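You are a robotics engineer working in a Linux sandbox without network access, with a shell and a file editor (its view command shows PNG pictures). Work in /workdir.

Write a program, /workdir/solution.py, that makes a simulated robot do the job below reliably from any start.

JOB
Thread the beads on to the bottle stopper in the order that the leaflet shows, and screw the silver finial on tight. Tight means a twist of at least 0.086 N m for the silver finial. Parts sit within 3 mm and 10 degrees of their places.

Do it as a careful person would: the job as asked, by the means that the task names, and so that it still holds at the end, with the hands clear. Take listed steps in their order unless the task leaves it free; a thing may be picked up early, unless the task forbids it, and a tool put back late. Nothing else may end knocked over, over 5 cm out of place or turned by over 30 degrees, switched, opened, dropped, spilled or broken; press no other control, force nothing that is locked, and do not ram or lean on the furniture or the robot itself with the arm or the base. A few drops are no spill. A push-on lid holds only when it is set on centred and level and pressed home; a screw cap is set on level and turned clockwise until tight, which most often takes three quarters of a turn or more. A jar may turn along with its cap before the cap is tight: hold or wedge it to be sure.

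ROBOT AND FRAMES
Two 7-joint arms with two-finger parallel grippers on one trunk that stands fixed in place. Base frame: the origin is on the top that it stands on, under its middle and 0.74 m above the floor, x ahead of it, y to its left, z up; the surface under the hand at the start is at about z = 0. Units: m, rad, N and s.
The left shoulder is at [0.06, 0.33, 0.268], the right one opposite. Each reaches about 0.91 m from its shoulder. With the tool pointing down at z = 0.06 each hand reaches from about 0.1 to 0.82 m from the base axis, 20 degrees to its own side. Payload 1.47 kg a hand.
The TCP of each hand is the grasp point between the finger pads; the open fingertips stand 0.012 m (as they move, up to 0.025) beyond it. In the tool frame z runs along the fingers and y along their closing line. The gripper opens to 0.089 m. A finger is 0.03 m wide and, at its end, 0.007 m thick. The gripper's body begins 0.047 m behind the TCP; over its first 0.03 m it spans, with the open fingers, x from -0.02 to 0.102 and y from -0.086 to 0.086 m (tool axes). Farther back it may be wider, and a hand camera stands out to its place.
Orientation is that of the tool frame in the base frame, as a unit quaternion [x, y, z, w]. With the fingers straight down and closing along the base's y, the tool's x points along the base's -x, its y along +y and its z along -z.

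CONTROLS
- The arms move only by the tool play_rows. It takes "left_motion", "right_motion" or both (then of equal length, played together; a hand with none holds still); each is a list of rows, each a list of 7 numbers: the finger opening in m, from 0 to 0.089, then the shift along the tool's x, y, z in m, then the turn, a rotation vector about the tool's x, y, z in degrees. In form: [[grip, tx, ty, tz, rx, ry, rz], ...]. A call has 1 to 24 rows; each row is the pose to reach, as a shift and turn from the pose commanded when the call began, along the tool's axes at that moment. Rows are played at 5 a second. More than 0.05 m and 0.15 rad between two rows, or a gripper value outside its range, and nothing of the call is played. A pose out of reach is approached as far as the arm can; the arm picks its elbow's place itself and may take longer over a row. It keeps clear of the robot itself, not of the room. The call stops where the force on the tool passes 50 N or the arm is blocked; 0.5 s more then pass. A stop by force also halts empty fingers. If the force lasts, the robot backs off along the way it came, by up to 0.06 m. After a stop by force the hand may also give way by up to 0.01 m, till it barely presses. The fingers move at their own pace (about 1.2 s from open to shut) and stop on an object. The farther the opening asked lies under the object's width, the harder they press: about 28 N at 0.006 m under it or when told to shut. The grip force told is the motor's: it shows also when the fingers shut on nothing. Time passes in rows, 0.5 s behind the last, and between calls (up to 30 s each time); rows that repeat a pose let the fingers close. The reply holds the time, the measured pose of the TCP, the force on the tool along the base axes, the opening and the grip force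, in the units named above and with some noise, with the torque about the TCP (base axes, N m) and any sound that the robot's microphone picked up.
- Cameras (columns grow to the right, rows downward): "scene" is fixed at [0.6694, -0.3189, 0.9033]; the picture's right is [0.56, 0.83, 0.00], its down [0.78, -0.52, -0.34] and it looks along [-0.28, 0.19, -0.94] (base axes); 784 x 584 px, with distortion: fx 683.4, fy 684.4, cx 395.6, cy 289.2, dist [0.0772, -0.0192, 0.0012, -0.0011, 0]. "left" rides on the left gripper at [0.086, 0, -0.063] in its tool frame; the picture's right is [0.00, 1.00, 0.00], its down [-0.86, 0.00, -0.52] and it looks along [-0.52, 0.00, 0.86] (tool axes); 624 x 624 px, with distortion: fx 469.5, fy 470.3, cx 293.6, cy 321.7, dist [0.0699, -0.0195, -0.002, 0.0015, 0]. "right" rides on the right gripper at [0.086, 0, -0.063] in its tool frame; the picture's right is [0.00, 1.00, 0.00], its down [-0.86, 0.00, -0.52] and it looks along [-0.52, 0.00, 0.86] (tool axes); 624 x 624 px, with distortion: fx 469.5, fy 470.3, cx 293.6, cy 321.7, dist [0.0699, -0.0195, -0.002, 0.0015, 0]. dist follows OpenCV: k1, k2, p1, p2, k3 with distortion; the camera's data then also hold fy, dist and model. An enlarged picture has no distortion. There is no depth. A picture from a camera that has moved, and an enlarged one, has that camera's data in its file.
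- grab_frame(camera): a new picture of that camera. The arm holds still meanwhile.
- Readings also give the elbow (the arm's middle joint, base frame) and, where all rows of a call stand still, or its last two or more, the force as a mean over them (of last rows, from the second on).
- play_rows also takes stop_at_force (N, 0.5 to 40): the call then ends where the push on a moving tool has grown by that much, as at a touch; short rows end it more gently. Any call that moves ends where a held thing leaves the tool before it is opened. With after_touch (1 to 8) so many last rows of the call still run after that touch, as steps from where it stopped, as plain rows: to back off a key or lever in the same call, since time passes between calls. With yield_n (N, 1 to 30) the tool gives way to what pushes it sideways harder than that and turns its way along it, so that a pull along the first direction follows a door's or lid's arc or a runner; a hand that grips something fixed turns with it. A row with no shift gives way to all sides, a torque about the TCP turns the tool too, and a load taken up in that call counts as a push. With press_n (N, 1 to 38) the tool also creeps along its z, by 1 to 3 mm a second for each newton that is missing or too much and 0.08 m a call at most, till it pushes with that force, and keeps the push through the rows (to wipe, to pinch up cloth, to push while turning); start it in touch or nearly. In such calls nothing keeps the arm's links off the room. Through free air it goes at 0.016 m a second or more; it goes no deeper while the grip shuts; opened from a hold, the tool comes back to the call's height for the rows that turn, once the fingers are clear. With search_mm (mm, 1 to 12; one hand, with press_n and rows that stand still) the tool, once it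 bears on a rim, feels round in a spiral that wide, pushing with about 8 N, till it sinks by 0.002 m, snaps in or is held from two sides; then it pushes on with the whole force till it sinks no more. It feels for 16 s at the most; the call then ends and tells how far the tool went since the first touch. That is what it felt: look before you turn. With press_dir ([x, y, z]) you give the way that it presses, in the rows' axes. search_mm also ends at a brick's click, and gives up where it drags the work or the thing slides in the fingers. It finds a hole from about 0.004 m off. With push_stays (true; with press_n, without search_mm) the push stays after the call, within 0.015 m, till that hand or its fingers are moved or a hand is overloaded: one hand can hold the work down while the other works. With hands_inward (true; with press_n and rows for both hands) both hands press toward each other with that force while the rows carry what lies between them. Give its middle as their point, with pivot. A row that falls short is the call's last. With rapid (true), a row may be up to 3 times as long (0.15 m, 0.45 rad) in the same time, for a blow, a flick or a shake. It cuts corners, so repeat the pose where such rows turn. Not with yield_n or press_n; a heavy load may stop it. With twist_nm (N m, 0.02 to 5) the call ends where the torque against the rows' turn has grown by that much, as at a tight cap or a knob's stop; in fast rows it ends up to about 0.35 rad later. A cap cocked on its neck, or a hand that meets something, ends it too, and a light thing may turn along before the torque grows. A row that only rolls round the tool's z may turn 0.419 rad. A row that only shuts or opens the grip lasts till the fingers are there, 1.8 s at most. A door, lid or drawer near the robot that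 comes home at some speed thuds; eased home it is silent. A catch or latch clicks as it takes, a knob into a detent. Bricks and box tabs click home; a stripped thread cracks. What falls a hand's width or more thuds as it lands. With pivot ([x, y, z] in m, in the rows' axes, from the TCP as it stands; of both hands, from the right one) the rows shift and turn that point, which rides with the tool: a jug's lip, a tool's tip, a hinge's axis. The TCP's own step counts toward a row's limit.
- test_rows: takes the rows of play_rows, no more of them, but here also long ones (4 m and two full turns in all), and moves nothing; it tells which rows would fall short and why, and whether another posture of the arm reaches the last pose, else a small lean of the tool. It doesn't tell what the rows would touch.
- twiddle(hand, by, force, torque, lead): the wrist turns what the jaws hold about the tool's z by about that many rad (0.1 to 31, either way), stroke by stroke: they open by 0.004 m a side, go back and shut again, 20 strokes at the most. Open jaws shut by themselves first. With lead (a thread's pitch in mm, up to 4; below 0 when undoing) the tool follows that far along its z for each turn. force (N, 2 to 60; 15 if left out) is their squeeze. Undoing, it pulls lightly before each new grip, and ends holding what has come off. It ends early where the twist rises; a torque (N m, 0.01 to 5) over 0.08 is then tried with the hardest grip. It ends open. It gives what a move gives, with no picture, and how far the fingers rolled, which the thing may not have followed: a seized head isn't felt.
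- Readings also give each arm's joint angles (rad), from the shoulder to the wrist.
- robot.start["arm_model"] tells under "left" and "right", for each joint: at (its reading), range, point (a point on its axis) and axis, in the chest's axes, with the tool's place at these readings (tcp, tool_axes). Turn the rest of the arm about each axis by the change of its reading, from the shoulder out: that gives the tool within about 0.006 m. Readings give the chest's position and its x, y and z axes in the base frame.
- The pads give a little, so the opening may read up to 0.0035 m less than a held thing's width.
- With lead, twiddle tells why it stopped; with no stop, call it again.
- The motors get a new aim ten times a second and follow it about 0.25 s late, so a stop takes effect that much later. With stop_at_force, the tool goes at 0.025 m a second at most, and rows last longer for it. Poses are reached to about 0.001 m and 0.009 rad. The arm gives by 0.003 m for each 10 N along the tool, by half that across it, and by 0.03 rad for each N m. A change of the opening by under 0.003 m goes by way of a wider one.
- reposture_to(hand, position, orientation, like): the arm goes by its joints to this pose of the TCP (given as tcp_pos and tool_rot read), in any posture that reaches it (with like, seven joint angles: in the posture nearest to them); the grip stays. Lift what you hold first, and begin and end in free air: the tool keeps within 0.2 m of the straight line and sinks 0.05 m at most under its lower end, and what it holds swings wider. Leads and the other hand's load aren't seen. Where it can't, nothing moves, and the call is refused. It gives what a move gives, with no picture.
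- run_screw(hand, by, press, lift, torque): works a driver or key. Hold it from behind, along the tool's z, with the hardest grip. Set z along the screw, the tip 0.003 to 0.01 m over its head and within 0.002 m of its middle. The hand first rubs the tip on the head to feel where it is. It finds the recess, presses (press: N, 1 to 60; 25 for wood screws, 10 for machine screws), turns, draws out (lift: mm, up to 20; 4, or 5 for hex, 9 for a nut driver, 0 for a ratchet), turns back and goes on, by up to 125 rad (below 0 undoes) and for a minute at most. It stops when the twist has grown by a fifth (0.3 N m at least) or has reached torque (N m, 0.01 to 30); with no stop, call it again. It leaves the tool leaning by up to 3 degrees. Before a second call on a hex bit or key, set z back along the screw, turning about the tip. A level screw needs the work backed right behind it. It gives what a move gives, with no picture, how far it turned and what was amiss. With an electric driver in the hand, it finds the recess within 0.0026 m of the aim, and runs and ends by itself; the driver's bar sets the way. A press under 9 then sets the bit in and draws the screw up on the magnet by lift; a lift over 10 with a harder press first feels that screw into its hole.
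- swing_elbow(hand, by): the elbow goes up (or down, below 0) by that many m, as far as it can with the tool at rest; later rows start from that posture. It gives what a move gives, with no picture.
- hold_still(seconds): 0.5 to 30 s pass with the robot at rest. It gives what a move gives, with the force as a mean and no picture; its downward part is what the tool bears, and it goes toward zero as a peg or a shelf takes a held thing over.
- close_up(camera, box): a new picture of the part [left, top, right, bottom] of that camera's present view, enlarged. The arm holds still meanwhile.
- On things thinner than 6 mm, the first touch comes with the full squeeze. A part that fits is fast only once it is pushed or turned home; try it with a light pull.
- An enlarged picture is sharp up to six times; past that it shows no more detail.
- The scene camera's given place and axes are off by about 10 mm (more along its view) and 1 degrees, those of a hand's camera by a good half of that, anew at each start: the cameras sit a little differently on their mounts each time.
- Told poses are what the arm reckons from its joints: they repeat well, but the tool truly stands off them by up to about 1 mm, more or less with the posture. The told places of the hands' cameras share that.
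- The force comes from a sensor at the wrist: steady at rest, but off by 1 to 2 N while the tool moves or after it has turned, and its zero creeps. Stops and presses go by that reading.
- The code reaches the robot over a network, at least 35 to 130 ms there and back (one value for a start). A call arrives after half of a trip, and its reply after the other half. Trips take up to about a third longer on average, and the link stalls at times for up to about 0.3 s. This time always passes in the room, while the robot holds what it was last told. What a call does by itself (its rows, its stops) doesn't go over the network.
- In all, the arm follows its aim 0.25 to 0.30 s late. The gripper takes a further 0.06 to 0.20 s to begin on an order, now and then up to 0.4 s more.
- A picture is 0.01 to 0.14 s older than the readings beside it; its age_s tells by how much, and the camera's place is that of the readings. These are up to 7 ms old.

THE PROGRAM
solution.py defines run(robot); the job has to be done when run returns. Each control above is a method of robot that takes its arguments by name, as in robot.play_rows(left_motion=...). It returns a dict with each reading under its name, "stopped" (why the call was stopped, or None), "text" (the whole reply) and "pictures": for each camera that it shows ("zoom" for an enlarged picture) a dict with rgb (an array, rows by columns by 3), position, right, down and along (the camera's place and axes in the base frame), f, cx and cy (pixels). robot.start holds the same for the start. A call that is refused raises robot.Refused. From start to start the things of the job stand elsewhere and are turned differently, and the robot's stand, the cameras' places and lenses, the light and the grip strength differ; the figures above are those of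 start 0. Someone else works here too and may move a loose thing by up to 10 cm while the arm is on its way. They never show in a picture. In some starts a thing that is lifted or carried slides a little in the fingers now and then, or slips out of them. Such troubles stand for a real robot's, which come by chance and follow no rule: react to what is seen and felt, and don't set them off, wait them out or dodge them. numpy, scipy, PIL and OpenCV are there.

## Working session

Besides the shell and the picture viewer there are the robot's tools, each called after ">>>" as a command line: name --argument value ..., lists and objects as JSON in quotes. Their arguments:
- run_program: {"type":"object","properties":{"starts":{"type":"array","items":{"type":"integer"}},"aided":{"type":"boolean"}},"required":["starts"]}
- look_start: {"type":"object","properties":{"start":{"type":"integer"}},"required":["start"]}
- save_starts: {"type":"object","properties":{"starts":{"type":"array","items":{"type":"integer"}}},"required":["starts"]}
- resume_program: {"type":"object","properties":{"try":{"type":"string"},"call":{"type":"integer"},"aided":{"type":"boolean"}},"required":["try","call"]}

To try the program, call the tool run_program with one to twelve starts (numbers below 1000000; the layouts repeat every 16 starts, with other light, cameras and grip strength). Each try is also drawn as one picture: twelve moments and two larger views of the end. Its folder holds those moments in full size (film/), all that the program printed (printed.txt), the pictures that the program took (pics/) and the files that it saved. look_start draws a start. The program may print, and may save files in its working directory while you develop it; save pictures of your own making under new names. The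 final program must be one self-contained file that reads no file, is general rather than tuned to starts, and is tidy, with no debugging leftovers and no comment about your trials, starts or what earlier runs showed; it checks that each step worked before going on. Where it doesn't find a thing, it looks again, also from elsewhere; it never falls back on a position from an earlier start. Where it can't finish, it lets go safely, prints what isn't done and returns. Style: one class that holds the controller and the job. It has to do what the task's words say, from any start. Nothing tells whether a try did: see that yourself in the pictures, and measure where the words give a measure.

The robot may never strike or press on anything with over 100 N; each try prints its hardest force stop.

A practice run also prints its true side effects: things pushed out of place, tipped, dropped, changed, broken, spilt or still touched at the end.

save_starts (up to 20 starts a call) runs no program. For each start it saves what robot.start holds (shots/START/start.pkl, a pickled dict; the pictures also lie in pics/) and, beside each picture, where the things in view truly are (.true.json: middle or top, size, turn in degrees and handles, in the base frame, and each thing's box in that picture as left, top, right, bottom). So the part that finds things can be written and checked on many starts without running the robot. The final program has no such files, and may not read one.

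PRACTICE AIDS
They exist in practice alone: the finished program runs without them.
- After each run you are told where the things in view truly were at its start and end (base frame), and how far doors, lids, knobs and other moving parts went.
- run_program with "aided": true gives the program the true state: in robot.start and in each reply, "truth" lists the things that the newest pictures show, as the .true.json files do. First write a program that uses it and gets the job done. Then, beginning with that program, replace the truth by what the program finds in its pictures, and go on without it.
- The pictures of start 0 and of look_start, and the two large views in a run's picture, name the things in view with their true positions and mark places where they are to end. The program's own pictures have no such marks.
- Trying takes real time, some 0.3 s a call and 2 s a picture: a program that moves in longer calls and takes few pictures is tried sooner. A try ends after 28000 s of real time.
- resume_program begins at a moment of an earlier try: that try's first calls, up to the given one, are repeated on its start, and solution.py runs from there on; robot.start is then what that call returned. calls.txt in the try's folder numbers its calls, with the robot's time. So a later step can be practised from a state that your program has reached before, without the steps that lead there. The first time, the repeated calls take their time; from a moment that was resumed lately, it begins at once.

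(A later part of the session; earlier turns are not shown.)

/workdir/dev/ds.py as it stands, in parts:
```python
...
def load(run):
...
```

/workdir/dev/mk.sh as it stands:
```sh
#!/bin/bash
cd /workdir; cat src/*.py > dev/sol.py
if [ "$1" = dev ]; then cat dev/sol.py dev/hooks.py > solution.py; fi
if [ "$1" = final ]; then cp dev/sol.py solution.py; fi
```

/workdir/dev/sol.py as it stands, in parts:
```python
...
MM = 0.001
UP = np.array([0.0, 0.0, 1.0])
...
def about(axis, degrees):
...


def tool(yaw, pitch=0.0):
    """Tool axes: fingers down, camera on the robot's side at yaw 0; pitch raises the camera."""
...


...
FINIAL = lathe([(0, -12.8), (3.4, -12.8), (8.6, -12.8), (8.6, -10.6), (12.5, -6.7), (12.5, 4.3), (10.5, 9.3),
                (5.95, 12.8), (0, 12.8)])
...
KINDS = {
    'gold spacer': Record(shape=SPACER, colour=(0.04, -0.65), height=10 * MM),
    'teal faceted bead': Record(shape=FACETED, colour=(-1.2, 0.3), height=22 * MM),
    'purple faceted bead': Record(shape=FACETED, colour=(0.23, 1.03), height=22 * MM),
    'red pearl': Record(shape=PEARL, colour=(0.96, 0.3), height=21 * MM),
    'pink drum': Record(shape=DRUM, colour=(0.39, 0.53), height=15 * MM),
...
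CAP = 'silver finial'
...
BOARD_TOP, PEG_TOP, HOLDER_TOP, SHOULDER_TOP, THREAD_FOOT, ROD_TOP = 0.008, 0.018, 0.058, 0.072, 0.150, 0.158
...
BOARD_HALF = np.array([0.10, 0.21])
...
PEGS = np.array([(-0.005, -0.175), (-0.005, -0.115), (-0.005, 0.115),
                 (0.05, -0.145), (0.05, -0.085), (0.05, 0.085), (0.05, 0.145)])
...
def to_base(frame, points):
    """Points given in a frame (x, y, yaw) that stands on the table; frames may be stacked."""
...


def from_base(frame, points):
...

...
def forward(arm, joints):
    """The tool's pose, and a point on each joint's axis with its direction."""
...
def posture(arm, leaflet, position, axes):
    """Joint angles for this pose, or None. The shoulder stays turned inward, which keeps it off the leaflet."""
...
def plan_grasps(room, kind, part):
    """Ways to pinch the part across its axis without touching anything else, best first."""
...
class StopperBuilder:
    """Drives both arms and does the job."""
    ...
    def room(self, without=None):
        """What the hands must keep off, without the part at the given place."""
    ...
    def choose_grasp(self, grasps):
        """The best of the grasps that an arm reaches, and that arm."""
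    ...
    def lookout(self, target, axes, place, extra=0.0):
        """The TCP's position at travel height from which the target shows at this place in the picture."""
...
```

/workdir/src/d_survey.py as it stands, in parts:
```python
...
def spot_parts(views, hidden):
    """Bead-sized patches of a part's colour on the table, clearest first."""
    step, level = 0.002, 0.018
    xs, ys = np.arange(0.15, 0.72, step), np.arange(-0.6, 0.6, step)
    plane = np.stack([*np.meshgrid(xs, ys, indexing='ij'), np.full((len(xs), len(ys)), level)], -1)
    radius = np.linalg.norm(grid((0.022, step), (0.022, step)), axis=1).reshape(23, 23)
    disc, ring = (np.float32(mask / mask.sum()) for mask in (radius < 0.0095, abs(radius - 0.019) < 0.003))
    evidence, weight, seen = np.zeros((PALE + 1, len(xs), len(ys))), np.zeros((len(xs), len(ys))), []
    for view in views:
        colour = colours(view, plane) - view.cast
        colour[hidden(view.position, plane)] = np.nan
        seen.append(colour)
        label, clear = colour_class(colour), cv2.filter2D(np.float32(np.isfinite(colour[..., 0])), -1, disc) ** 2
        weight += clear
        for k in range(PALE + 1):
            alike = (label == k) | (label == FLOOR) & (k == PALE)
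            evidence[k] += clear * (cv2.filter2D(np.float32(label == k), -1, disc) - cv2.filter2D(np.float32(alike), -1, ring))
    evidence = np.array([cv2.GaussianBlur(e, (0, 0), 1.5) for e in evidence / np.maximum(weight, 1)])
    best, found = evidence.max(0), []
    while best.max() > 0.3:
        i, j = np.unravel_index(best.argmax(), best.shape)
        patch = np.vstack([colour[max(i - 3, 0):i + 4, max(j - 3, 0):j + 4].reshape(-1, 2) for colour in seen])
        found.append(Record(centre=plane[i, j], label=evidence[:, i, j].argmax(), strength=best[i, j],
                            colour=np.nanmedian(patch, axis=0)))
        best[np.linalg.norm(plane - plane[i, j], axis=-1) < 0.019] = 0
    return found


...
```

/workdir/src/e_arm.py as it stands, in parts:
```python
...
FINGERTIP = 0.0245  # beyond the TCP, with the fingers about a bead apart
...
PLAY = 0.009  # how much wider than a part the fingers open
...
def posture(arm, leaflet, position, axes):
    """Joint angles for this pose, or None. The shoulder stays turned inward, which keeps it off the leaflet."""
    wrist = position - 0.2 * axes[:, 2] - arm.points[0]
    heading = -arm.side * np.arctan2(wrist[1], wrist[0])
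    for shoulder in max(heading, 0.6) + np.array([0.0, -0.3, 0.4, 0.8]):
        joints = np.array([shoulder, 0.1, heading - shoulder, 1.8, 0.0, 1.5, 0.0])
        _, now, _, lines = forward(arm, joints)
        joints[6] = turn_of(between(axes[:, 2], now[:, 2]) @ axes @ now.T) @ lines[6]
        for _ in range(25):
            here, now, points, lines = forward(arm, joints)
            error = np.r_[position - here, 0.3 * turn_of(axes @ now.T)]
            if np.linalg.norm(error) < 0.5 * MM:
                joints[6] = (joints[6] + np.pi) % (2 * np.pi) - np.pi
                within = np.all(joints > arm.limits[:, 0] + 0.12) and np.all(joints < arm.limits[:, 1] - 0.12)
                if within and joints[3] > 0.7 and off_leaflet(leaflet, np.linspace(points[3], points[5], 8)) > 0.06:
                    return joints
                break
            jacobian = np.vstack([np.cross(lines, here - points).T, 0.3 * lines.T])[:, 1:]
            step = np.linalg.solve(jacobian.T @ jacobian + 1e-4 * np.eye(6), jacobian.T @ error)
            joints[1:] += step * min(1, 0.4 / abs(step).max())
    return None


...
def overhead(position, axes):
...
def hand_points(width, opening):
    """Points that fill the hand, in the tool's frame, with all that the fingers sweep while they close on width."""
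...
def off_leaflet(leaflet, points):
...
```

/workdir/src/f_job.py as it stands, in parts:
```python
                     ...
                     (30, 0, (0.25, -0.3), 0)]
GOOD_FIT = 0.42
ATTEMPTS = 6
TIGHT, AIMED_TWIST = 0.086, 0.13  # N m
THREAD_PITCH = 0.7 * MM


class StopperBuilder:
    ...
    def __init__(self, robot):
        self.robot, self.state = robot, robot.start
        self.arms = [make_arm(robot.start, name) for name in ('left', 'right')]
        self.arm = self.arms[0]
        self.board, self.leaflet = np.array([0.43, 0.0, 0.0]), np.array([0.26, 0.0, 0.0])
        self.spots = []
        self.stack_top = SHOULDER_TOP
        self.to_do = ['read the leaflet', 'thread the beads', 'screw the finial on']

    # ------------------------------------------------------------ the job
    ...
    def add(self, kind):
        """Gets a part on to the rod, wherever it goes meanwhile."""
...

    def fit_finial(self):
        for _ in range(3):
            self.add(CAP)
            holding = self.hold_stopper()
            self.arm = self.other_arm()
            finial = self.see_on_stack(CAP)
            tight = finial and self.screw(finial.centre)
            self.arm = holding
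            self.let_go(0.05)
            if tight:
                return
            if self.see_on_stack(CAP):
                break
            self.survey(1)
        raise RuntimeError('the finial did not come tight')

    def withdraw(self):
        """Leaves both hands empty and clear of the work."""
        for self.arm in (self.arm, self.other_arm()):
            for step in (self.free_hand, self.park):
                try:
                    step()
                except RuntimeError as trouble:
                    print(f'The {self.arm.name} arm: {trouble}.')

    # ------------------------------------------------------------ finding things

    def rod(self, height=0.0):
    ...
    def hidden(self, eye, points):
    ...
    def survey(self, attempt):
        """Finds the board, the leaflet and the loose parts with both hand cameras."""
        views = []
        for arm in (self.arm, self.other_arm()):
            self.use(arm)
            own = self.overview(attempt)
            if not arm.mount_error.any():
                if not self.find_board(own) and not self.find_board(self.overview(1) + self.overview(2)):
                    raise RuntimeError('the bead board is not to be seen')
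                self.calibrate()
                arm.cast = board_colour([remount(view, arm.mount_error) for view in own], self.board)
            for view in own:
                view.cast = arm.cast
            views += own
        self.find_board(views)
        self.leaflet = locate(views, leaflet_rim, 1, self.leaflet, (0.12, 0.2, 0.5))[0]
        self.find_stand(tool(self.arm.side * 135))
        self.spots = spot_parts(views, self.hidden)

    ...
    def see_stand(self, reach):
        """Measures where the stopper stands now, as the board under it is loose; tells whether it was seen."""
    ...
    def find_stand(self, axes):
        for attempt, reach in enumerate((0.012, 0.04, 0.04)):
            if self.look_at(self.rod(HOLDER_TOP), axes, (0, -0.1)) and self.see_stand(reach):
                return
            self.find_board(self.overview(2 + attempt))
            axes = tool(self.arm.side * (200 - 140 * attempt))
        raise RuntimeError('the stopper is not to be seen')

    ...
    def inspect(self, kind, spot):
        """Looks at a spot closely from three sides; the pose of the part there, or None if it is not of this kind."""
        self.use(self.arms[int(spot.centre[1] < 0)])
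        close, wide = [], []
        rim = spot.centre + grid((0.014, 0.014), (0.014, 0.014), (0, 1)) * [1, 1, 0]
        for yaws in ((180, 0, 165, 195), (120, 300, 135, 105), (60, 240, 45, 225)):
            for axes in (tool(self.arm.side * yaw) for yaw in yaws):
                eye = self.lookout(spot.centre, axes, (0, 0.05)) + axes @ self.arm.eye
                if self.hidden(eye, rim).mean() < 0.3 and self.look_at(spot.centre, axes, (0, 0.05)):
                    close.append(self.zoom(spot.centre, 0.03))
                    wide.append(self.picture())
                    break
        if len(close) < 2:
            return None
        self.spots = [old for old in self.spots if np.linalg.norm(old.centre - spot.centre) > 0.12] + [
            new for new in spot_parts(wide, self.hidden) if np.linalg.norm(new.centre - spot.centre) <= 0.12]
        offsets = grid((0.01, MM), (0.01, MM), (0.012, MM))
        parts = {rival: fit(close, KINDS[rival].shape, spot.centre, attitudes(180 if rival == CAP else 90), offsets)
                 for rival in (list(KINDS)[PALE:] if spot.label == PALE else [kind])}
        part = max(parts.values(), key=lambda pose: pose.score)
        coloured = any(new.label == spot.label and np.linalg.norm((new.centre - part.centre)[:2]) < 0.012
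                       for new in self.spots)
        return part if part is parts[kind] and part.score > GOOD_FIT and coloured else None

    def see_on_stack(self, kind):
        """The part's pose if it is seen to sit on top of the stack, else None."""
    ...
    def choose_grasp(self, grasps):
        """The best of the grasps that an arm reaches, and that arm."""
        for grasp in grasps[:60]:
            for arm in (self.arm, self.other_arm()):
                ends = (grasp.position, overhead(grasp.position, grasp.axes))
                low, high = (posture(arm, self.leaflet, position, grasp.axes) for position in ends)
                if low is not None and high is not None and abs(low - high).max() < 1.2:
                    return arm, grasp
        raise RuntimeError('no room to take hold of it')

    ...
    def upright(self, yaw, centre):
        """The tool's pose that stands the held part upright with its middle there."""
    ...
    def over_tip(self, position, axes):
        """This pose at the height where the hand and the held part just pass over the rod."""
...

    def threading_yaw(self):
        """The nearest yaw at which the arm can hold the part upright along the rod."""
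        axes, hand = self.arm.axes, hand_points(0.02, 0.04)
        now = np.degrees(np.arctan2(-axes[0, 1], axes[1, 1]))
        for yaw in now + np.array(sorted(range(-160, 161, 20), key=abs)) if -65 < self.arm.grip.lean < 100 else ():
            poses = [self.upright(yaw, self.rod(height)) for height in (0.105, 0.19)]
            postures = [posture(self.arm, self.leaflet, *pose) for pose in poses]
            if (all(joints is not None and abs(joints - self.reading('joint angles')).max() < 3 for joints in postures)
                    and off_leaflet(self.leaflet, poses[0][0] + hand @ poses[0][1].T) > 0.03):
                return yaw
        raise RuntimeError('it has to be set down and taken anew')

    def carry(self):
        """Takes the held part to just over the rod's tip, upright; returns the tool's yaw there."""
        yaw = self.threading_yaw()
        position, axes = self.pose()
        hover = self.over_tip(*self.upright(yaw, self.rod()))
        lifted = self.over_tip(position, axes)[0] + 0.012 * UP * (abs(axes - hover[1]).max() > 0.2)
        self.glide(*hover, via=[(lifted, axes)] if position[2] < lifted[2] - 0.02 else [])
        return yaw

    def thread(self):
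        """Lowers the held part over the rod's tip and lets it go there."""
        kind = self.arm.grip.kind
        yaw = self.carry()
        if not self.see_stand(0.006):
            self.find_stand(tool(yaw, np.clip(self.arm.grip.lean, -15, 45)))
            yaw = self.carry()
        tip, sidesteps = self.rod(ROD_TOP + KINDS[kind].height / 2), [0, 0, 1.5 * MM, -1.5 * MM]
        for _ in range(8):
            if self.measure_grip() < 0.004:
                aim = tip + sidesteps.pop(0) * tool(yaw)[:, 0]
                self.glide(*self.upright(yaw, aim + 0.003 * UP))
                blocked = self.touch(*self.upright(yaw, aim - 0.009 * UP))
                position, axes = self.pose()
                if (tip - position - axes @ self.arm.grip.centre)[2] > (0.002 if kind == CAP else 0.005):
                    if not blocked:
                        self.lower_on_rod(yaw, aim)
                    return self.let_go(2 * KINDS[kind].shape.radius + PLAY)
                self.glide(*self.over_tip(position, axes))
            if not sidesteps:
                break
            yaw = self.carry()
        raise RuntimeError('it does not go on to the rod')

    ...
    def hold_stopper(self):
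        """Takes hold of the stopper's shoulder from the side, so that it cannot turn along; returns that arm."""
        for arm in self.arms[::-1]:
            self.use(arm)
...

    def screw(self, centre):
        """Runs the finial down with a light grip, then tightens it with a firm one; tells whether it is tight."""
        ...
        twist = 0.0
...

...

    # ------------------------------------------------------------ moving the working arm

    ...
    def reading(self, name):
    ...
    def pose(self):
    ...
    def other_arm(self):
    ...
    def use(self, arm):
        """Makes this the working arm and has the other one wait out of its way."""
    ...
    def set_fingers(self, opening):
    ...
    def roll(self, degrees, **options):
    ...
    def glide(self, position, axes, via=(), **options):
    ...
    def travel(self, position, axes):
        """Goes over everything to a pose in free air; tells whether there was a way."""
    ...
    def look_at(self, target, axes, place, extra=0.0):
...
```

View /workdir/pics/m1.png

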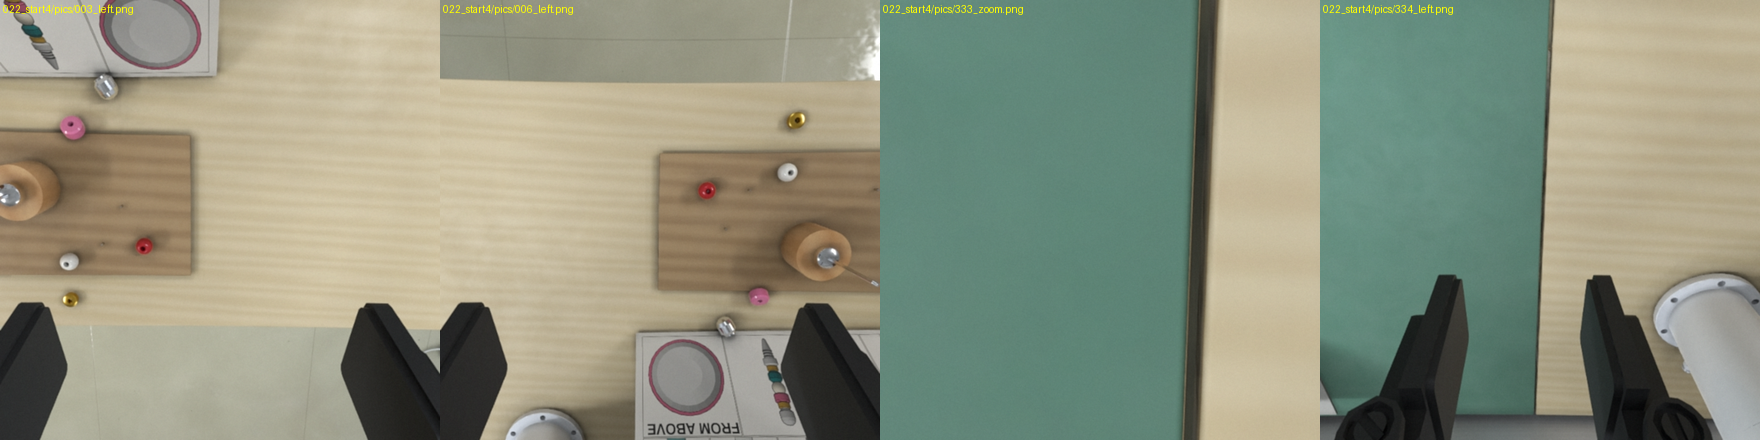

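View /workdir/runs/022_start4/film/10_442s.png

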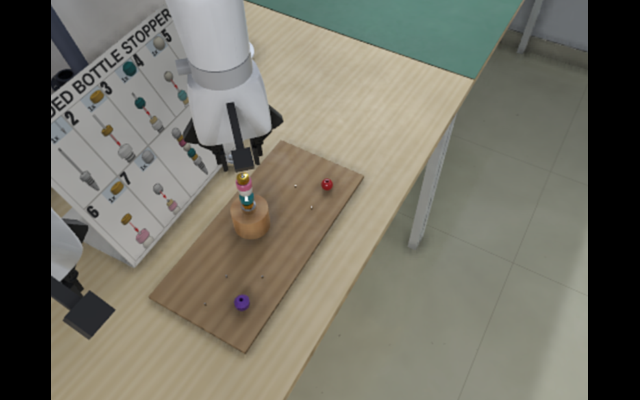

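```bash
cd /workdir && grep -n "hold_stopper" runs/022_start7/dbg.txt | head -2; sed -n '/hold_stopper/,$p' runs/022_start7/dbg.txt | cut -c1-190 | head -64; cat dev/lib.py | head -60
```

```text
78:  366/ 522 r hold_stopper #248 gap 26.4 F [1.3 0.5 0.7]
  366/ 522 r hold_stopper #248 gap 26.4 F [1.3 0.5 0.7]
  369/ 536 l see_stand [393.4  -9.7] 0.35
  382/ 601 l see_stand [394.5 -11.1] 0.42
  386/ 621 l see_on_stack silver finial #260 0.42 0.62 [ -0.4  -0.1 167. ] err silv [ 0.1 -1.2 -0. ] tilt 0
  399/ 671 l roll F [-1.   1.3  4.6] Mz 0.010 other F [ 0.2 -0.5  3.4] Mz -0.050 gf 16 p [394.6 -10.7 185.2]
  404/ 685 l roll F [ 0.2  0.1 -0.3] Mz -0.010 other F [ 0.3 -0.2  3.5] Mz -0.010 gf 0 p [394.4 -10.7 183.6]
  404/ 685 l stroke #267 264 -> 0.01 z 183.6
  409/ 703 l roll F [-0.7  0.8  3.3] Mz 0.000 other F [ 0.  -0.3  3.4] Mz -0.050 gf 16 p [394.7 -11.  182.8]
  414/ 716 l roll F [-0.1  0.2 -0.4] Mz 0.000 other F [ 0.1 -0.2  3.4] Mz -0.030 gf 0 p [394.6 -11.1 181.5]
  414/ 716 l stroke #271 264 -> 0.0 z 181.5
  419/ 738 l roll F [0.1 1.3 3. ] Mz 0.010 other F [-0.2 -0.7  3.4] Mz -0.060 gf 13 p [394.8 -10.9 180.9]
  423/ 758 l roll F [ 0.   0.2 -0.3] Mz 0.000 other F [ 0.  -0.4  3.4] Mz -0.050 gf 0 p [394.4 -10.7 179.7]
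  423/ 758 l stroke #275 264 -> 0.01 z 179.7
  429/ 786 l roll F [-0.4  1.1  3.1] Mz 0.010 other F [ 0.3 -0.4  3.7] Mz -0.010 gf 14 p [394.5 -10.9 179.3]
  433/ 804 l roll F [-0.1 -0.1  0.1] Mz -0.010 other F [ 0.2 -0.4  3.4] Mz -0.020 gf 0 p [394.7 -11.  178. ]
  433/ 804 l stroke #279 264 -> 0.01 z 178.0
  438/ 827 l roll F [-0.5  0.5  3. ] Mz 0.010 other F [ 0.2 -0.3  3.4] Mz -0.030 gf 15 p [394.3 -10.6 177.6]
  442/ 843 l roll F [ 0.1  0.  -0.5] Mz 0.000 other F [ 0.1 -0.3  3.2] Mz -0.050 gf 0 p [394.5 -11.  176.9]
  442/ 843 l stroke #283 264 -> 0.01 z 176.9
  447/ 866 l roll F [-0.6  0.3  3.2] Mz 0.020 other F [ 0.1 -0.5  3.7] Mz -0.040 gf 17 p [394.8 -10.5 176.3]
  452/ 884 l roll F [-0.3 -0.1  0.2] Mz -0.010 other F [ 0.1 -0.1  3.6] Mz -0.020 gf 0 p [394.3 -10.8 174.9]
  452/ 884 l stroke #287 264 -> 0.02 z 174.9
  457/ 917 l roll F [-0.6  0.6  3. ] Mz 0.020 other F [0.1 0.  3.3] Mz -0.050 gf 16 p [394.4 -10.6 174.5]
  461/ 941 l roll F [-0.2 -0.1  0.1] Mz 0.000 other F [ 0.1 -0.3  3.9] Mz -0.010 gf 0 p [394.3 -11.1 173.3]
  461/ 941 l stroke #291 264 -> 0.02 z 173.3
  466/ 975 l roll F [-0.7  0.6  3.9] Mz 0.050 other F [ 0.  -0.3  3.7] Mz -0.050 gf 16 p [394.5 -10.8 172.9]
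  470/ 993 l roll F [0.2 0.1 0.2] Mz -0.010 other F [ 0.1 -0.2  3.4] Mz -0.040 gf 0 p [394.3 -10.6 172.2]
  470/ 993 l stroke #295 264 -> 0.05 z 172.2
  473/1004 l roll F [-1.7  1.2  3.8] Mz 0.040 other F [ 0.1 -0.2  3.4] Mz -0.060 gf 28 p [394.4 -10.5 172.1]
  476/1016 l roll F [0.  0.3 0. ] Mz -0.010 other F [ 0.  -0.1  3.7] Mz -0.050 gf 0 p [394.6 -10.7 169.9]
  476/1016 l stroke #299 24 -> 0.05 z 169.9
  478/1028 l roll F [-1.2  0.3  2.2] Mz 0.090 other F [-0.3 -0.3  3.8] Mz -0.120 gf 28 p [394.6 -10.7 170.1]
  480/1037 l roll F [0.2 0.  0.2] Mz -0.010 other F [ 0.2 -0.2  3.6] Mz -0.030 gf 0 p [394.6 -10.7 169.2]
  480/1037 l stroke #303 24 -> 0.09 z 169.2
  483/1047 l roll F [-0.8  0.1  2.3] Mz 0.060 other F [-0.1 -0.3  3.5] Mz -0.120 gf 28 p [394.5 -10.9 169.2]
  485/1057 l roll F [ 0.4 -0.7 -0.2] Mz 0.000 other F [ 0.2 -0.1  3.5] Mz -0.020 gf 0 p [394.7 -10.8 168. ]
  485/1057 l stroke #307 24 -> 0.07 z 168.0
  488/1069 l roll F [-1.5  1.1  4.2] Mz 0.140 other F [-0.3  0.1  3.6] Mz -0.170 gf 28 p [394.7 -10.9 168.1]
  490/1079 l roll F [ 0.1 -0.3  0.3] Mz -0.010 other F [ 0.3 -0.1  3.7] Mz -0.010 gf 0 p [394.4 -10.7 166.5]
  490/1079 l stroke #311 24 -> 0.15 z 166.5
  496/1104 l see_stand [394.5 -11.1] 0.35
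  508/1156 l see_stand [394.5 -11. ] 0.42
  523/1218 l see_stand [394.5 -11.1] 0.41
  532/1259 l see_on_stack FAIL the stopper is not to be seen 0.41 call 333
import time, pickle, json
import numpy as np, cv2
from scipy.spatial.transform import Rotation as Rot
np.set_printoptions(precision=4, suppress=True, linewidth=160)
DOWN = np.array([[-1.,0,0],[0,1,0],[0,0,-1]])
def rz(a): return Rot.from_euler('z', a, degrees=True).as_matrix()
def tool(yaw=0, pitch=0, roll=0):
    return rz(yaw) @ DOWN @ Rot.from_euler('y', pitch, degrees=True).as_matrix() @ Rot.from_euler('x', roll, degrees=True).as_matrix()
class R:
    def __init__(s, robot):
        s.r = robot; s.last = robot.start; s.grip = {'left':0.089,'right':0.089}; s.n=0; s.log=[]
    def pose(s, h):
        return np.array(s.last[h+'_tcp_pos']), Rot.from_quat(s.last[h+'_tool_rot']).as_matrix()
    def call(s, name, **k):
        t=time.time()
        out = getattr(s.r, name)(**k)
        if 'left_tcp_pos' in out: s.last = out
        s.dt=time.time()-t
        return out
    def move(s, h, p, Rm=None, grip=None, step=0.04, astep=0.14, hold=0, **k):
        if grip is not None: s.grip[h]=grip
        while True:
            p0, R0 = s.pose(h)
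            if Rm is None: Rm = R0
            d = R0.T @ (np.array(p)-p0); w = Rot.from_matrix(R0.T@Rm).as_rotvec()
            n = int(max(1, np.ceil(np.linalg.norm(d)/step), np.ceil(np.linalg.norm(w)/astep)))
            m = min(n, 24-hold)
            rows = [[s.grip[h], *(d*(i+1)/n), *np.degrees(w*(i+1)/n)] for i in range(m)]
            rows += [rows[-1]]*hold
            out = s.call('play_rows', **{h+'_motion':[[float(x) for x in r] for r in rows]}, **k)
            if m==n or out['stopped']: 
                if out['stopped']: print('STOPPED', out['stopped'])
                return out
    def keep(s, name, out, cam):
        p = out['pictures'][cam]
        d = dict(p); d['read']={k:v for k,v in out.items() if k not in('pictures','text')}
        pickle.dump(d, open(name+'.pkl','wb'))
        return p
    def grab(s, cam, name):
        return s.keep(name, s.call('grab_frame', camera=cam), cam)
    def zoom(s, cam, box, name):
        return s.keep(name, s.call('close_up', camera=cam, box=[float(b) for b in box]), 'zoom')
def project(p, X):
    d = np.atleast_2d(X)-p['position']
    x = d@p['right']/(d@p['along']); y = d@p['down']/(d@p['along'])
    if 'dist' in p:
        k1,k2,p1,p2,k3 = p['dist']; r2=x*x+y*y; g=1+k1*r2+k2*r2**2+k3*r2**3
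        x,y = x*g+2*p1*x*y+p2*(r2+2*x*x), y*g+p1*(r2+2*y*y)+2*p2*x*y
    return np.stack([p['cx']+p['f']*x, p['cy']+p.get('fy',p['f'])*y],-1)
def tip(gap): return 0.012+np.sqrt(0.055**2-(gap/2-0.0089)**2)-0.042
class Kin:
    def __init__(s, start, h):
        m = start['arm_model'][h]; s.at=np.array(m['at']); s.pt=np.array(m['point']); s.ax=np.array(m['axis'])
        s.ax/=np.linalg.norm(s.ax,axis=1)[:,None]
        s.tcp=np.array(m['tcp']); s.R=np.array(m['tool_axes']).T; s.rng=np.array(m['range'])
        s.cp=np.array(start['chest position'])
    def fk(s,q):
        Rm=np.eye(3); t=s.cp.copy(); P=[];A=[]
        for i in range(7):
            P.append(Rm@s.pt[i]+t); A.append(Rm@s.ax[i])
```

```bash
cd /workdir && cat > dev/t12.py <<'EOF'
import sys,pickle; sys.path.insert(0,'dev')
from sol import *
np.set_printoptions(precision=2,suppress=True,linewidth=170)
st=pickle.load(open('shots/4/start.pkl','rb'))
B=StopperBuilder(Record(start=st)); B.leaflet=np.array([0.26,-0.03,0.03]); B.board=np.array([0.425,-0.06,0])
arm=B.arm
def show(name,p,ax):
    j=posture(arm,B.leaflet,np.array(p),ax)
    if j is None: print(name,'None'); return
    print(name,np.array(p),j,'elbow',forward(arm,j)[2][3])
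for yaw in (180,120,60,300,240,0):
    ax=tool(yaw); show('look %d'%yaw,B.lookout(np.array([.178,.56,.018]),ax,(0,.05)),ax)
for y in (.17,.3,.06):
    show('ov',(0.38,y,0.38),tool(0,15)); show('ov',(0.46,y,0.39),tool(180,20))
show('park',(0.46,.42,.38),tool(180)); show('bad',(0.34,.33,.38),tool(180))
for p in [(.25,.25,.255),(.25,.35,.255),(.25,.45,.255),(.3,.3,.255),(.3,.3,.03),(.2,.3,.03),(.2,.3,.255)]: show('p',p,tool(180))
print(arm.limits.T)
EOF
python3 dev/t12.py
```

```text
look 180 [0.29 0.56 0.26] [ 0.6  -1.1  -0.93  2.36 -0.8   1.63 -0.  ] elbow [-0.12  0.5   0.43]
look 120 [0.24 0.46 0.26] [ 0.6  -1.41 -0.67  2.61 -0.68  1.83 -0.78] elbow [-0.15  0.52  0.36]
look 60 [0.12 0.46 0.26] [ 0.6   1.72 -2.67  2.7   0.55  2.1   1.88] elbow [0.32 0.18 0.27]
look 300 [0.12 0.66 0.26] [ 0.6   0.84 -2.27  2.37  0.61  1.43  0.12] elbow [0.24 0.25 0.49]
look 240 [0.24 0.66 0.26] [ 0.6   0.97 -2.09  2.23  0.8   1.55 -0.74] elbow [0.27 0.24 0.45]
look 0 [0.06 0.56 0.26] [ 0.6   1.19 -2.53  2.62  0.57  1.63  0.9 ] elbow [0.29 0.21 0.42]
ov [0.38 0.17 0.38] [ 0.6  -0.19 -0.18  1.77  0.07  1.79 -2.71] elbow [0.06 0.34 0.57]
ov [0.46 0.17 0.39] [ 0.6  -0.41 -0.11  2.08 -0.22  1.17  0.55] elbow [0.01 0.37 0.56]
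ov [0.38 0.3  0.38] [ 1.   -0.41 -0.71  1.86 -0.17  1.85 -2.8 ] elbow [0.05 0.42 0.55]
ov [0.46 0.3  0.39] [ 0.6  -0.58 -0.36  2.17 -0.31  1.18  0.33] elbow [-0.03  0.41  0.54]
ov [0.38 0.06 0.38] [ 0.63 -0.   -0.02  1.59  0.15  1.77 -2.52] elbow [0.1  0.3  0.56]
ov [0.46 0.06 0.39] [ 0.68 -0.2   0.01  1.89 -0.24  1.19  0.75] elbow [0.05 0.33 0.57]
park [0.46 0.42 0.38] [ 0.6  -0.29 -0.68  1.83 -0.18  1.54 -0.05] elbow [0.04 0.38 0.56]
bad [0.34 0.33 0.38] [ 0.6  -0.72 -0.36  2.16 -0.24  1.66  0.3 ] elbow [-0.06  0.43  0.52]
p [0.25 0.25 0.26] [ 0.6  -1.02 -0.14  2.7  -0.12  1.45  0.54] elbow [-0.12  0.46  0.47]
p [0.25 0.35 0.26] [ 0.6  -1.21 -0.43  2.7  -0.4   1.61  0.42] elbow [-0.14  0.49  0.42]
p [0.25 0.45 0.26] [ 0.6  -1.33 -0.67  2.6  -0.66  1.76  0.27] elbow [-0.15  0.51  0.38]
p [0.3  0.3  0.26] [ 0.6  -0.91 -0.35  2.63 -0.28  1.4   0.43] elbow [-0.1   0.46  0.49]
p [0.3  0.3  0.03] [ 0.6  -0.34 -0.63  3.03 -0.49  0.44  0.45] elbow [0.03 0.39 0.56]
p None
p [0.2  0.3  0.26] [ 0.6  -1.33 -0.2   2.78 -0.2   1.69  0.53] elbow [-0.16  0.49  0.39]
[[-3.05 -2.02 -3.05 -0.05 -3.05 -1.66 -3.05]
 [ 3.05  2.06  3.05  3.16  3.05  3.11  3.05]]
```

```bash
cd /workdir && python3 - <<'EOF'
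import re
def sub(path, old, new):
    s=open(path).read(); assert s.count(old)==1,(path,old,s.count(old)); open(path,'w').write(s.replace(old,new))
E,F,D='src/e_arm.py','src/f_job.py','src/d_survey.py'
sub(E,'''    """Joint angles for this pose, or None. The shoulder stays turned inward, which keeps it off the leaflet."""''',
'''    """Joint angles for this pose, or None. The shoulder stays turned off the leaflet, the elbow off what is behind."""''')
sub(E,'''                if within and joints[3] > 0.7 and off_leaflet(leaflet, np.linspace(points[3], points[5], 8)) > 0.06:''',
'''                forearm = np.linspace(points[3], points[5], 8)
                if within and joints[3] > 0.7 and forearm[0, 0] > -0.07 and off_leaflet(leaflet, forearm) > 0.06:''')
sub(E,'np.array([0.0, -0.3, 0.4, 0.8])','np.array([0.0, -0.3, 0.4, 0.8, 1.2])')
sub(D,'np.arange(0.15, 0.72, step), np.arange(-0.6, 0.6, step)','np.arange(0.16, 0.66, step), np.arange(-0.52, 0.52, step)')
sub(F,'''ATTEMPTS = 6
TIGHT, AIMED_TWIST = 0.086, 0.13  # N m
THREAD_PITCH = 0.7 * MM
''','''ATTEMPTS = 12
TIGHT, AIMED_TWIST = 0.086, 0.13  # N m
''')
sub(F,'''        self.stack_top = SHOULDER_TOP
''','''        self.stack_top = SHOULDER_TOP
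        self.stopper_held = False
''')
s=open(F).read()
a=s.index('    def fit_finial'); b=s.index('    def withdraw')
s=s[:a]+'''    def fit_finial(self):
        self.add(CAP)
        for attempt in range(4):
            twist = 0.0
            try:
                self.hold_stopper()
                twist = self.screw(loosen_first=attempt > 0)
            except RuntimeError as trouble:
                print(f'Screwing: {trouble}.')
            self.withdraw()
            finial = self.see_on_stack(CAP)
            if not finial:
                self.survey(attempt)
                self.add(CAP)
            elif twist > 1.15 * TIGHT and finial.centre[2] - FINIAL.height / 2 < self.stack_top + 0.002:
                print(f'The finial bears a twist of {twist:.2f} N m.')
                return
        raise RuntimeError('the finial did not come tight')

'''+s[b:]
a=s.index('    def screw'); b=s.index('    # ------------------------------------------------------------ moving the working arm')
s=s[:a]+'''    def screw(self, loosen_first):
        """Runs the finial down with a light grip and tightens it with a firm one; the most twist that it bore."""
        finial = self.see_on_stack(CAP)
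        if not finial:
            raise RuntimeError('the finial is not on the rod')
        axes = tool(self.arm.side * 135 + 132)
        position = np.r_[finial.centre[:2], self.stack_top + 0.0085 + FINGERTIP]
        if not self.travel(overhead(position, axes), axes):
            raise RuntimeError('no way to the finial')
        self.set_fingers(2 * FINIAL.radius + PLAY)
        self.glide(position + 0.03 * UP, axes)
        self.glide(position, axes, stop_at_force=5)
        if loosen_first:
            self.roll(264)
            self.stroke(-264, 0.016)
            self.roll(-264)
        twists = [0.0]
        while max(twists) < AIMED_TWIST and len(twists) < 30:
            self.glide(position, axes)
            running = twists[-1] < 0.04 and len(twists) < 15
            twists.append(self.stroke(264, 0.006) if running else self.stroke(24, 0.016))
        return max(twists)

    def stroke(self, degrees, squeeze):
        """Turns the finial clockwise and takes the open fingers back; the twist that it bore at the end."""
        self.set_fingers(2 * FINIAL.radius - squeeze)
        if self.reading('finger_gap') < 2 * FINIAL.radius - 0.0045:
            raise RuntimeError('the finial is not between the fingers')
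        self.roll(degrees, press_n=3)
        loaded = self.reading('moment')[2]
        self.set_fingers(2 * FINIAL.radius + PLAY)
        twist = loaded - self.reading('moment')[2]
        self.roll(-degrees)
        return twist

'''+s[b:]
open(F,'w').write(s)
sub(F,'''                    print(f'The {self.arm.name} arm: {trouble}.')
''','''                    print(f'The {self.arm.name} arm: {trouble}.')
        self.stopper_held = False
''')
sub(F,'''            if self.look_at(self.rod(HOLDER_TOP), axes, (0, -0.1)) and self.see_stand(reach):''',
'''            if self.look_at(self.rod(HOLDER_TOP), axes, (0, -0.1)) and (self.stopper_held or self.see_stand(reach)):''')
sub(F,'''        """Takes hold of the stopper's shoulder from the side, so that it cannot turn along; returns that arm."""''',
'''        """One hand takes hold of the stopper from the side, so that it cannot turn along; the other one works on."""''')
sub(F,'''                    return arm
        raise RuntimeError('no room to hold''','''                    self.arm, self.stopper_held = self.other_arm(), True
                    return
        raise RuntimeError('no room to hold''')
sub(F,'self.hidden(eye, rim).mean() < 0.3 and','self.hidden(eye, rim).mean() < 0.4 and')
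# carrying
sub(F,'''        self.use(arm)
        if not self.travel(overhead(grasp.position''','''        self.use(arm)
        if abs(grasp.grip.lean) > STEEP:
            self.find_stand(tool(arm.side * 135))
        if not self.travel(overhead(grasp.position''')
sub(F,'''GOOD_FIT = 0.42
''','''GOOD_FIT = 0.42
STEEP = 25  # degrees of lean from which a hand over the rod no longer sees the holder well
''')
sub(F,'''        if not self.see_stand(0.006):
            self.find_stand(tool(yaw, np.clip(self.arm.grip.lean, -15, 45)))''','''        if not self.see_stand(0.006) and abs(self.arm.grip.lean) < STEEP:
            self.find_stand(tool(yaw))''')
s=open(F).read()
a=s.index('    def threading_yaw'); b=s.index('    def thread(self)')
s=s[:a]+'''    def threading_yaw(self):
        """The nearest yaw at which the arm can hold the part upright along the rod, and its joints' way there."""
        axes, hand = self.arm.axes, hand_points(0.02, 0.04)
        now = np.degrees(np.arctan2(-axes[0, 1], axes[1, 1]))
        for yaw in now + np.array(sorted(range(-160, 181, 20), key=abs)) if -65 < self.arm.grip.lean < 100 else ():
            poses = [self.upright(yaw, self.rod(height)) for height in (0.105, 0.19)]
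            low, high = (posture(self.arm, self.leaflet, *pose) for pose in poses)
            if (low is not None and high is not None and abs(low - high).max() < 1.2
                    and off_leaflet(self.leaflet, poses[0][0] + hand @ poses[0][1].T) > 0.03):
                return yaw, abs(high - self.reading('joint angles')).max()
        raise RuntimeError('it has to be set down and taken anew')

    def carry(self):
        """Takes the held part to just over the rod's tip, upright; returns the tool's yaw there."""
        yaw, way = self.threading_yaw()
        hover = self.over_tip(*self.upright(yaw, self.rod()))
        if way > 2.2 and not self.travel(overhead(*hover), hover[1]):
            raise RuntimeError('no way to the stopper')
        position, axes = self.pose()
        lifted = self.over_tip(position, axes)[0] + 0.012 * UP * (abs(axes - hover[1]).max() > 0.2)
        self.glide(*hover, via=[(lifted, axes)] if position[2] < lifted[2] - 0.02 else [])
        return yaw

'''+s[b:]
open(F,'w').write(s)
EOF
sed -i "s/^_wrap('stroke', .*/_wrap('stroke', lambda B, o, *a: '#%d %s -> %.3f z %.1f' % (_D.n, a[0], o, B.pose()[0][2] * 1e3))/; /^_wrap('roll'/d; s/^_wrap('hold_stopper'.*/_wrap('hold_stopper', lambda B, o: '#%d' % _D.n)/" dev/hooks.py
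bash dev/mk.sh dev && python3 -c "import solution" && python3 dev/t12.py | tail -12
```

```text
ov [0.46 0.06 0.39] [ 0.68 -0.2   0.01  1.89 -0.24  1.19  0.75] elbow [0.05 0.33 0.57]
park [0.46 0.42 0.38] [ 0.6  -0.29 -0.68  1.83 -0.18  1.54 -0.05] elbow [0.04 0.38 0.56]
bad [0.34 0.33 0.38] [ 0.6  -0.72 -0.36  2.16 -0.24  1.66  0.3 ] elbow [-0.06  0.43  0.52]
p [0.25 0.25 0.26] [ 1.   -1.11 -0.39  2.69 -0.35  1.53  0.83] elbow [-0.05  0.54  0.44]
p [0.25 0.35 0.26] [ 1.   -1.42 -0.58  2.67 -0.59  1.81  0.74] elbow [-0.07  0.58  0.36]
p [0.25 0.45 0.26] [ 1.4   1.34 -2.47  2.6   0.67  1.77 -1.41] elbow [0.14 0.06 0.37]
p [0.3  0.3  0.26] [ 1.   -1.08 -0.59  2.6  -0.51  1.54  0.71] elbow [-0.04  0.55  0.45]
p [0.3  0.3  0.03] [ 0.6  -0.34 -0.63  3.03 -0.49  0.44  0.45] elbow [0.03 0.39 0.56]
p None
p [0.2  0.3  0.26] [ 1.4  -1.61 -0.47  2.72 -0.51  1.98  1.2 ] elbow [0.03 0.62 0.3 ]
[[-3.05 -2.02 -3.05 -0.05 -3.05 -1.66 -3.05]
 [ 3.05  2.06  3.05  3.16  3.05  3.11  3.05]]
```

```bash
cd /workdir && cat > dev/mc.py <<'EOF'
import sys,pickle,time; sys.path.insert(0,'dev')
from sol import *
np.set_printoptions(precision=0,suppress=True,linewidth=170)
st=pickle.load(open('shots/4/start.pkl','rb'))
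rng=np.random.default_rng(int(sys.argv[1]))
def ground(B,p): return BOARD_TOP*(abs(from_base(B.board,np.r_[p[:2],0])[:2])<BOARD_HALF).all()
def ok_place(B,p,others,r=0.013):
    if np.linalg.norm(p[:2]-B.rod()[:2])<0.034+r: return False
    if from_base(B.leaflet,np.r_[p[:2],0])[0]<r-0.004 and abs(p[1]-B.leaflet[1])<0.22: return False
    if p[0]>0.605 or p[0]<0.2: return False
    if any(np.linalg.norm(p[:2]-q[:2])<r+0.002 for q in to_base(B.board,np.c_[PEGS,PEGS[:,0]])): return False
    return all(np.linalg.norm(p[:2]-q[:2])>0.026 for q in others)
def case():
    B=StopperBuilder(Record(start=st)); B.board=np.array([0.425,rng.uniform(-.06,.09),0]); B.leaflet=np.array([rng.uniform(.26,.30),rng.uniform(-.04,.04),rng.uniform(-.06,.06)])
    step=rng.integers(6); kind=['gold spacer','teal faceted bead','white pearl','pink drum','gold spacer',CAP][step]
    B.stack_top=[.072,.082,.104,.125,.140,.150][step]
    others=list(to_base(B.board,np.array([[.05,.145,0],[.05,-.145,0]])))
    while len(others)<2+5-step:
        p=np.array([rng.uniform(.3,.57),B.board[1]+rng.uniform(-.25,.25),0])
        if ok_place(B,p,others): others.append(p)
    B.spots=[Record(centre=np.r_[p[:2],.018],label=0) for p in others]
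    while True:
        a=rng.uniform(0,7); p=B.rod()+rng.uniform(.04,.2)*np.array([np.cos(a),np.sin(a),0])
        if ok_place(B,p,others): break
    tilt=rng.choice({'gold spacer':[0,0,0,90],'teal faceted bead':[0,0,48,90],'white pearl':[0,0,50,90],'pink drum':[0,0,0,90],CAP:[0,0,106,90,180]}[kind])
    sh=KINDS[kind].shape; axes=about('z',rng.uniform(0,360))@about('y',tilt)
    p[2]=ground(B,p)-(sh.point@axes.T)[:,2].min()
    return B,kind,Record(centre=p,axes=axes,axis=axes[:,2]),tilt,others
if __name__=='__main__':
  for i in range(int(sys.argv[2])):
    B,kind,part,tilt,others=case()
    G=plan_grasps(B.room(without=part.centre),kind,part)
    res='ok'
    try:
        arm,g=B.choose_grasp(G); B.arm=arm; arm.grip=g.grip; arm.axes=g.axes
        j=posture(arm,B.leaflet,g.position,g.axes); B.state=dict(st); B.state[arm.name+'_joint angles']=j
        res='ok lean %.0f free %.1f j2 %.1f j3 %.1f'%(g.grip.lean,g.free*1e3,j[1],j[2])
        try: res+=' way %.1f'%B.threading_yaw()[1]
        except RuntimeError: res='REGRASP '+res
    except RuntimeError: res='NOGRASP %d'%len(G)
    d=(part.centre-B.rod())[:2]
    print(i,kind[:4],tilt,'az %.0f'%np.degrees(np.arctan2(part.axis[1],part.axis[0])),part.centre*1e3,'rod %.0f at %.0f'%(np.linalg.norm(d)*1e3,np.degrees(np.arctan2(d[1],d[0]))),'leaf %.0f'%(from_base(B.leaflet,part.centre)[0]*1e3),'nb %.0f'%(min(np.linalg.norm((part.centre-q)[:2]) for q in others)*1e3),res,flush=True)
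EOF
nohup python3 dev/mc.py 0 400 > dev/mc0.txt 2>&1 &
```

```text
(no output)
```

>>> run_program --starts '[4,1,2,5]' --aided true

```text
start 4: the program ran to its end; ended at 541 s after 353 calls; force stops 0; side effects: none; picture: runs/023_start4/film.png
truly, at the start (base frame, m): gold spacer bead middle [0.342, -0.225, 0.013], turned -119.0 degrees; teal faceted bead middle [0.568, -0.219, 0.011], turned -42.0 degrees; white pearl bead middle [0.499, -0.021, 0.019], turned -51.0 degrees; pink drum bead middle [0.318, 0.001, 0.013], turned -62.0 degrees; gold spacer bead middle [0.566, -0.031, 0.005], turned -95.0 degrees; silver finial middle [0.271, 0.048, 0.013], turned -54.0 degrees; bottle stopper middle [0.395, -0.06, 0.085], turned 90.0 degrees; red pearl bead middle [0.475, 0.085, 0.019], turned 90.0 degrees; stopper leaflet middle [0.164, -0.03, 0.133], turned 91.0 degrees; bead board middle [0.425, -0.06, 0.029], turned 90.0 degrees; purple faceted bead middle [0.475, -0.205, 0.019], turned 90.0 degrees
truly, at the end (base frame, m): gold spacer bead middle [0.395, -0.06, 0.145], turned -123.0 degrees; teal faceted bead middle [0.395, -0.061, 0.093], turned -38.0 degrees; white pearl bead middle [0.395, -0.06, 0.114], turned -47.0 degrees; pink drum bead middle [0.395, -0.06, 0.132], turned -56.0 degrees; gold spacer bead middle [0.394, -0.061, 0.077], turned -97.0 degrees; silver finial middle [0.395, -0.061, 0.163], turned -170.0 degrees; purple faceted bead middle [0.475, -0.205, 0.019], turned 90.0 degrees
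The leaflet shows: gold spacer, teal faceted bead, white pearl, pink drum, gold spacer.
The teal faceted bead: no longer where it was.
The finial bears a twist of 0.21 N m.
Done.

start 1: the program ran to its end; ended at 57 s after 41 calls; force stops 0; side effects: none; picture: runs/023_start1/film.png
truly, at the start (base frame, m): gold spacer bead middle [0.395, -0.025, 0.013], turned 59.0 degrees; teal faceted bead middle [0.543, 0.153, 0.013], turned -90.0 degrees; white pearl bead middle [0.345, 0.163, 0.019], turned -44.0 degrees; pink drum bead middle [0.506, 0.096, 0.016], turned 159.0 degrees; gold spacer bead middle [0.579, 0.116, 0.005], turned -47.0 degrees; silver finial middle [0.408, 0.155, 0.021], turned 60.0 degrees; stopper leaflet middle [0.198, -0.032, 0.133], turned 90.0 degrees; red pearl bead middle [0.475, 0.235, 0.019], turned 90.0 degrees; bottle stopper middle [0.395, 0.09, 0.085], turned 90.0 degrees; purple faceted bead middle [0.475, -0.055, 0.019], turned 90.0 degrees; bead board middle [0.425, 0.09, 0.029], turned 90.0 degrees
truly, at the end (base frame, m): gold spacer bead middle [0.395, -0.025, 0.013], turned 59.0 degrees; teal faceted bead middle [0.543, 0.153, 0.013], turned -90.0 degrees; white pearl bead middle [0.345, 0.163, 0.019], turned -44.0 degrees; pink drum bead middle [0.506, 0.096, 0.016], turned 159.0 degrees; gold spacer bead middle [0.579, 0.116, 0.005], turned -47.0 degrees; silver finial middle [0.408, 0.155, 0.021], turned 60.0 degrees; red pearl bead middle [0.475, 0.235, 0.019], turned 90.0 degrees
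Stopped: the stopper is not to be seen.
Not done: read the leaflet, thread the beads, screw the finial on.

start 2: the program ran to its end; ended at 471 s after 324 calls; force stops 0; side effects: none; picture: runs/023_start2/film.png
truly, at the start (base frame, m): gold spacer bead middle [0.439, 0.005, 0.013], turned 160.0 degrees; teal faceted bead middle [0.523, -0.139, 0.019], turned 46.0 degrees; white pearl bead middle [0.363, -0.075, 0.019], turned 130.0 degrees; pink drum bead middle [0.566, 0.116, 0.008], turned -2.0 degrees; gold spacer bead middle [0.566, -0.027, 0.005], turned -137.0 degrees; silver finial middle [0.329, 0.053, 0.021], turned 30.0 degrees; bottle stopper middle [0.395, -0.01, 0.085], turned 90.0 degrees; stopper leaflet middle [0.184, 0.02, 0.133], turned 90.0 degrees; red pearl bead middle [0.475, 0.135, 0.019], turned 90.0 degrees; purple faceted bead middle [0.475, -0.155, 0.019], turned 90.0 degrees; bead board middle [0.425, -0.01, 0.029], turned 90.0 degrees
truly, at the end (base frame, m): gold spacer bead middle [0.393, -0.01, 0.077], turned 172.0 degrees; teal faceted bead middle [0.393, -0.01, 0.093], turned 25.0 degrees; white pearl bead middle [0.393, -0.01, 0.114], turned 134.0 degrees; pink drum bead middle [0.393, -0.01, 0.132], turned -2.0 degrees; gold spacer bead middle [0.393, -0.01, 0.145], turned -148.0 degrees; silver finial middle [0.393, -0.01, 0.163], turned -41.0 degrees; purple faceted bead middle [0.474, -0.155, 0.019], turned 90.0 degrees
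The leaflet shows: gold spacer, teal faceted bead, white pearl, pink drum, gold spacer.
The finial bears a twist of 0.14 N m.
Done.

start 5: the program ran to its end; ended at 530 s after 345 calls; force stops 0; side effects: none; picture: runs/023_start5/film.png
truly, at the start (base frame, m): gold spacer bead middle [0.486, -0.048, 0.013], turned 157.0 degrees; teal faceted bead middle [0.568, 0.022, 0.011], turned 19.0 degrees; white pearl bead middle [0.493, 0.037, 0.019], turned -87.0 degrees; pink drum bead middle [0.4, -0.228, 0.012], turned 9.0 degrees; gold spacer bead middle [0.541, -0.122, 0.005], turned -96.0 degrees; silver finial middle [0.389, 0.134, 0.021], turned -103.0 degrees; bottle stopper middle [0.395, -0.01, 0.085], turned 90.0 degrees; red pearl bead middle [0.475, 0.135, 0.019], turned 90.0 degrees; stopper leaflet middle [0.181, -0.007, 0.133], turned 85.0 degrees; bead board middle [0.425, -0.01, 0.029], turned 90.0 degrees; purple faceted bead middle [0.475, -0.155, 0.019], turned 90.0 degrees
truly, at the end (base frame, m): gold spacer bead middle [0.394, -0.01, 0.077], turned 155.0 degrees; teal faceted bead middle [0.395, -0.01, 0.093], turned 35.0 degrees; white pearl bead middle [0.395, -0.009, 0.114], turned -87.0 degrees; pink drum bead middle [0.395, -0.009, 0.132], turned 3.0 degrees; gold spacer bead middle [0.395, -0.01, 0.145], turned -95.0 degrees; silver finial middle [0.394, -0.01, 0.163], turned 135.0 degrees; purple faceted bead middle [0.475, -0.155, 0.019], turned 90.0 degrees
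The leaflet shows: gold spacer, teal faceted bead, white pearl, pink drum, gold spacer.
The gold spacer: not between the fingers.
The finial bears a twist of 0.16 N m.
Done.
```

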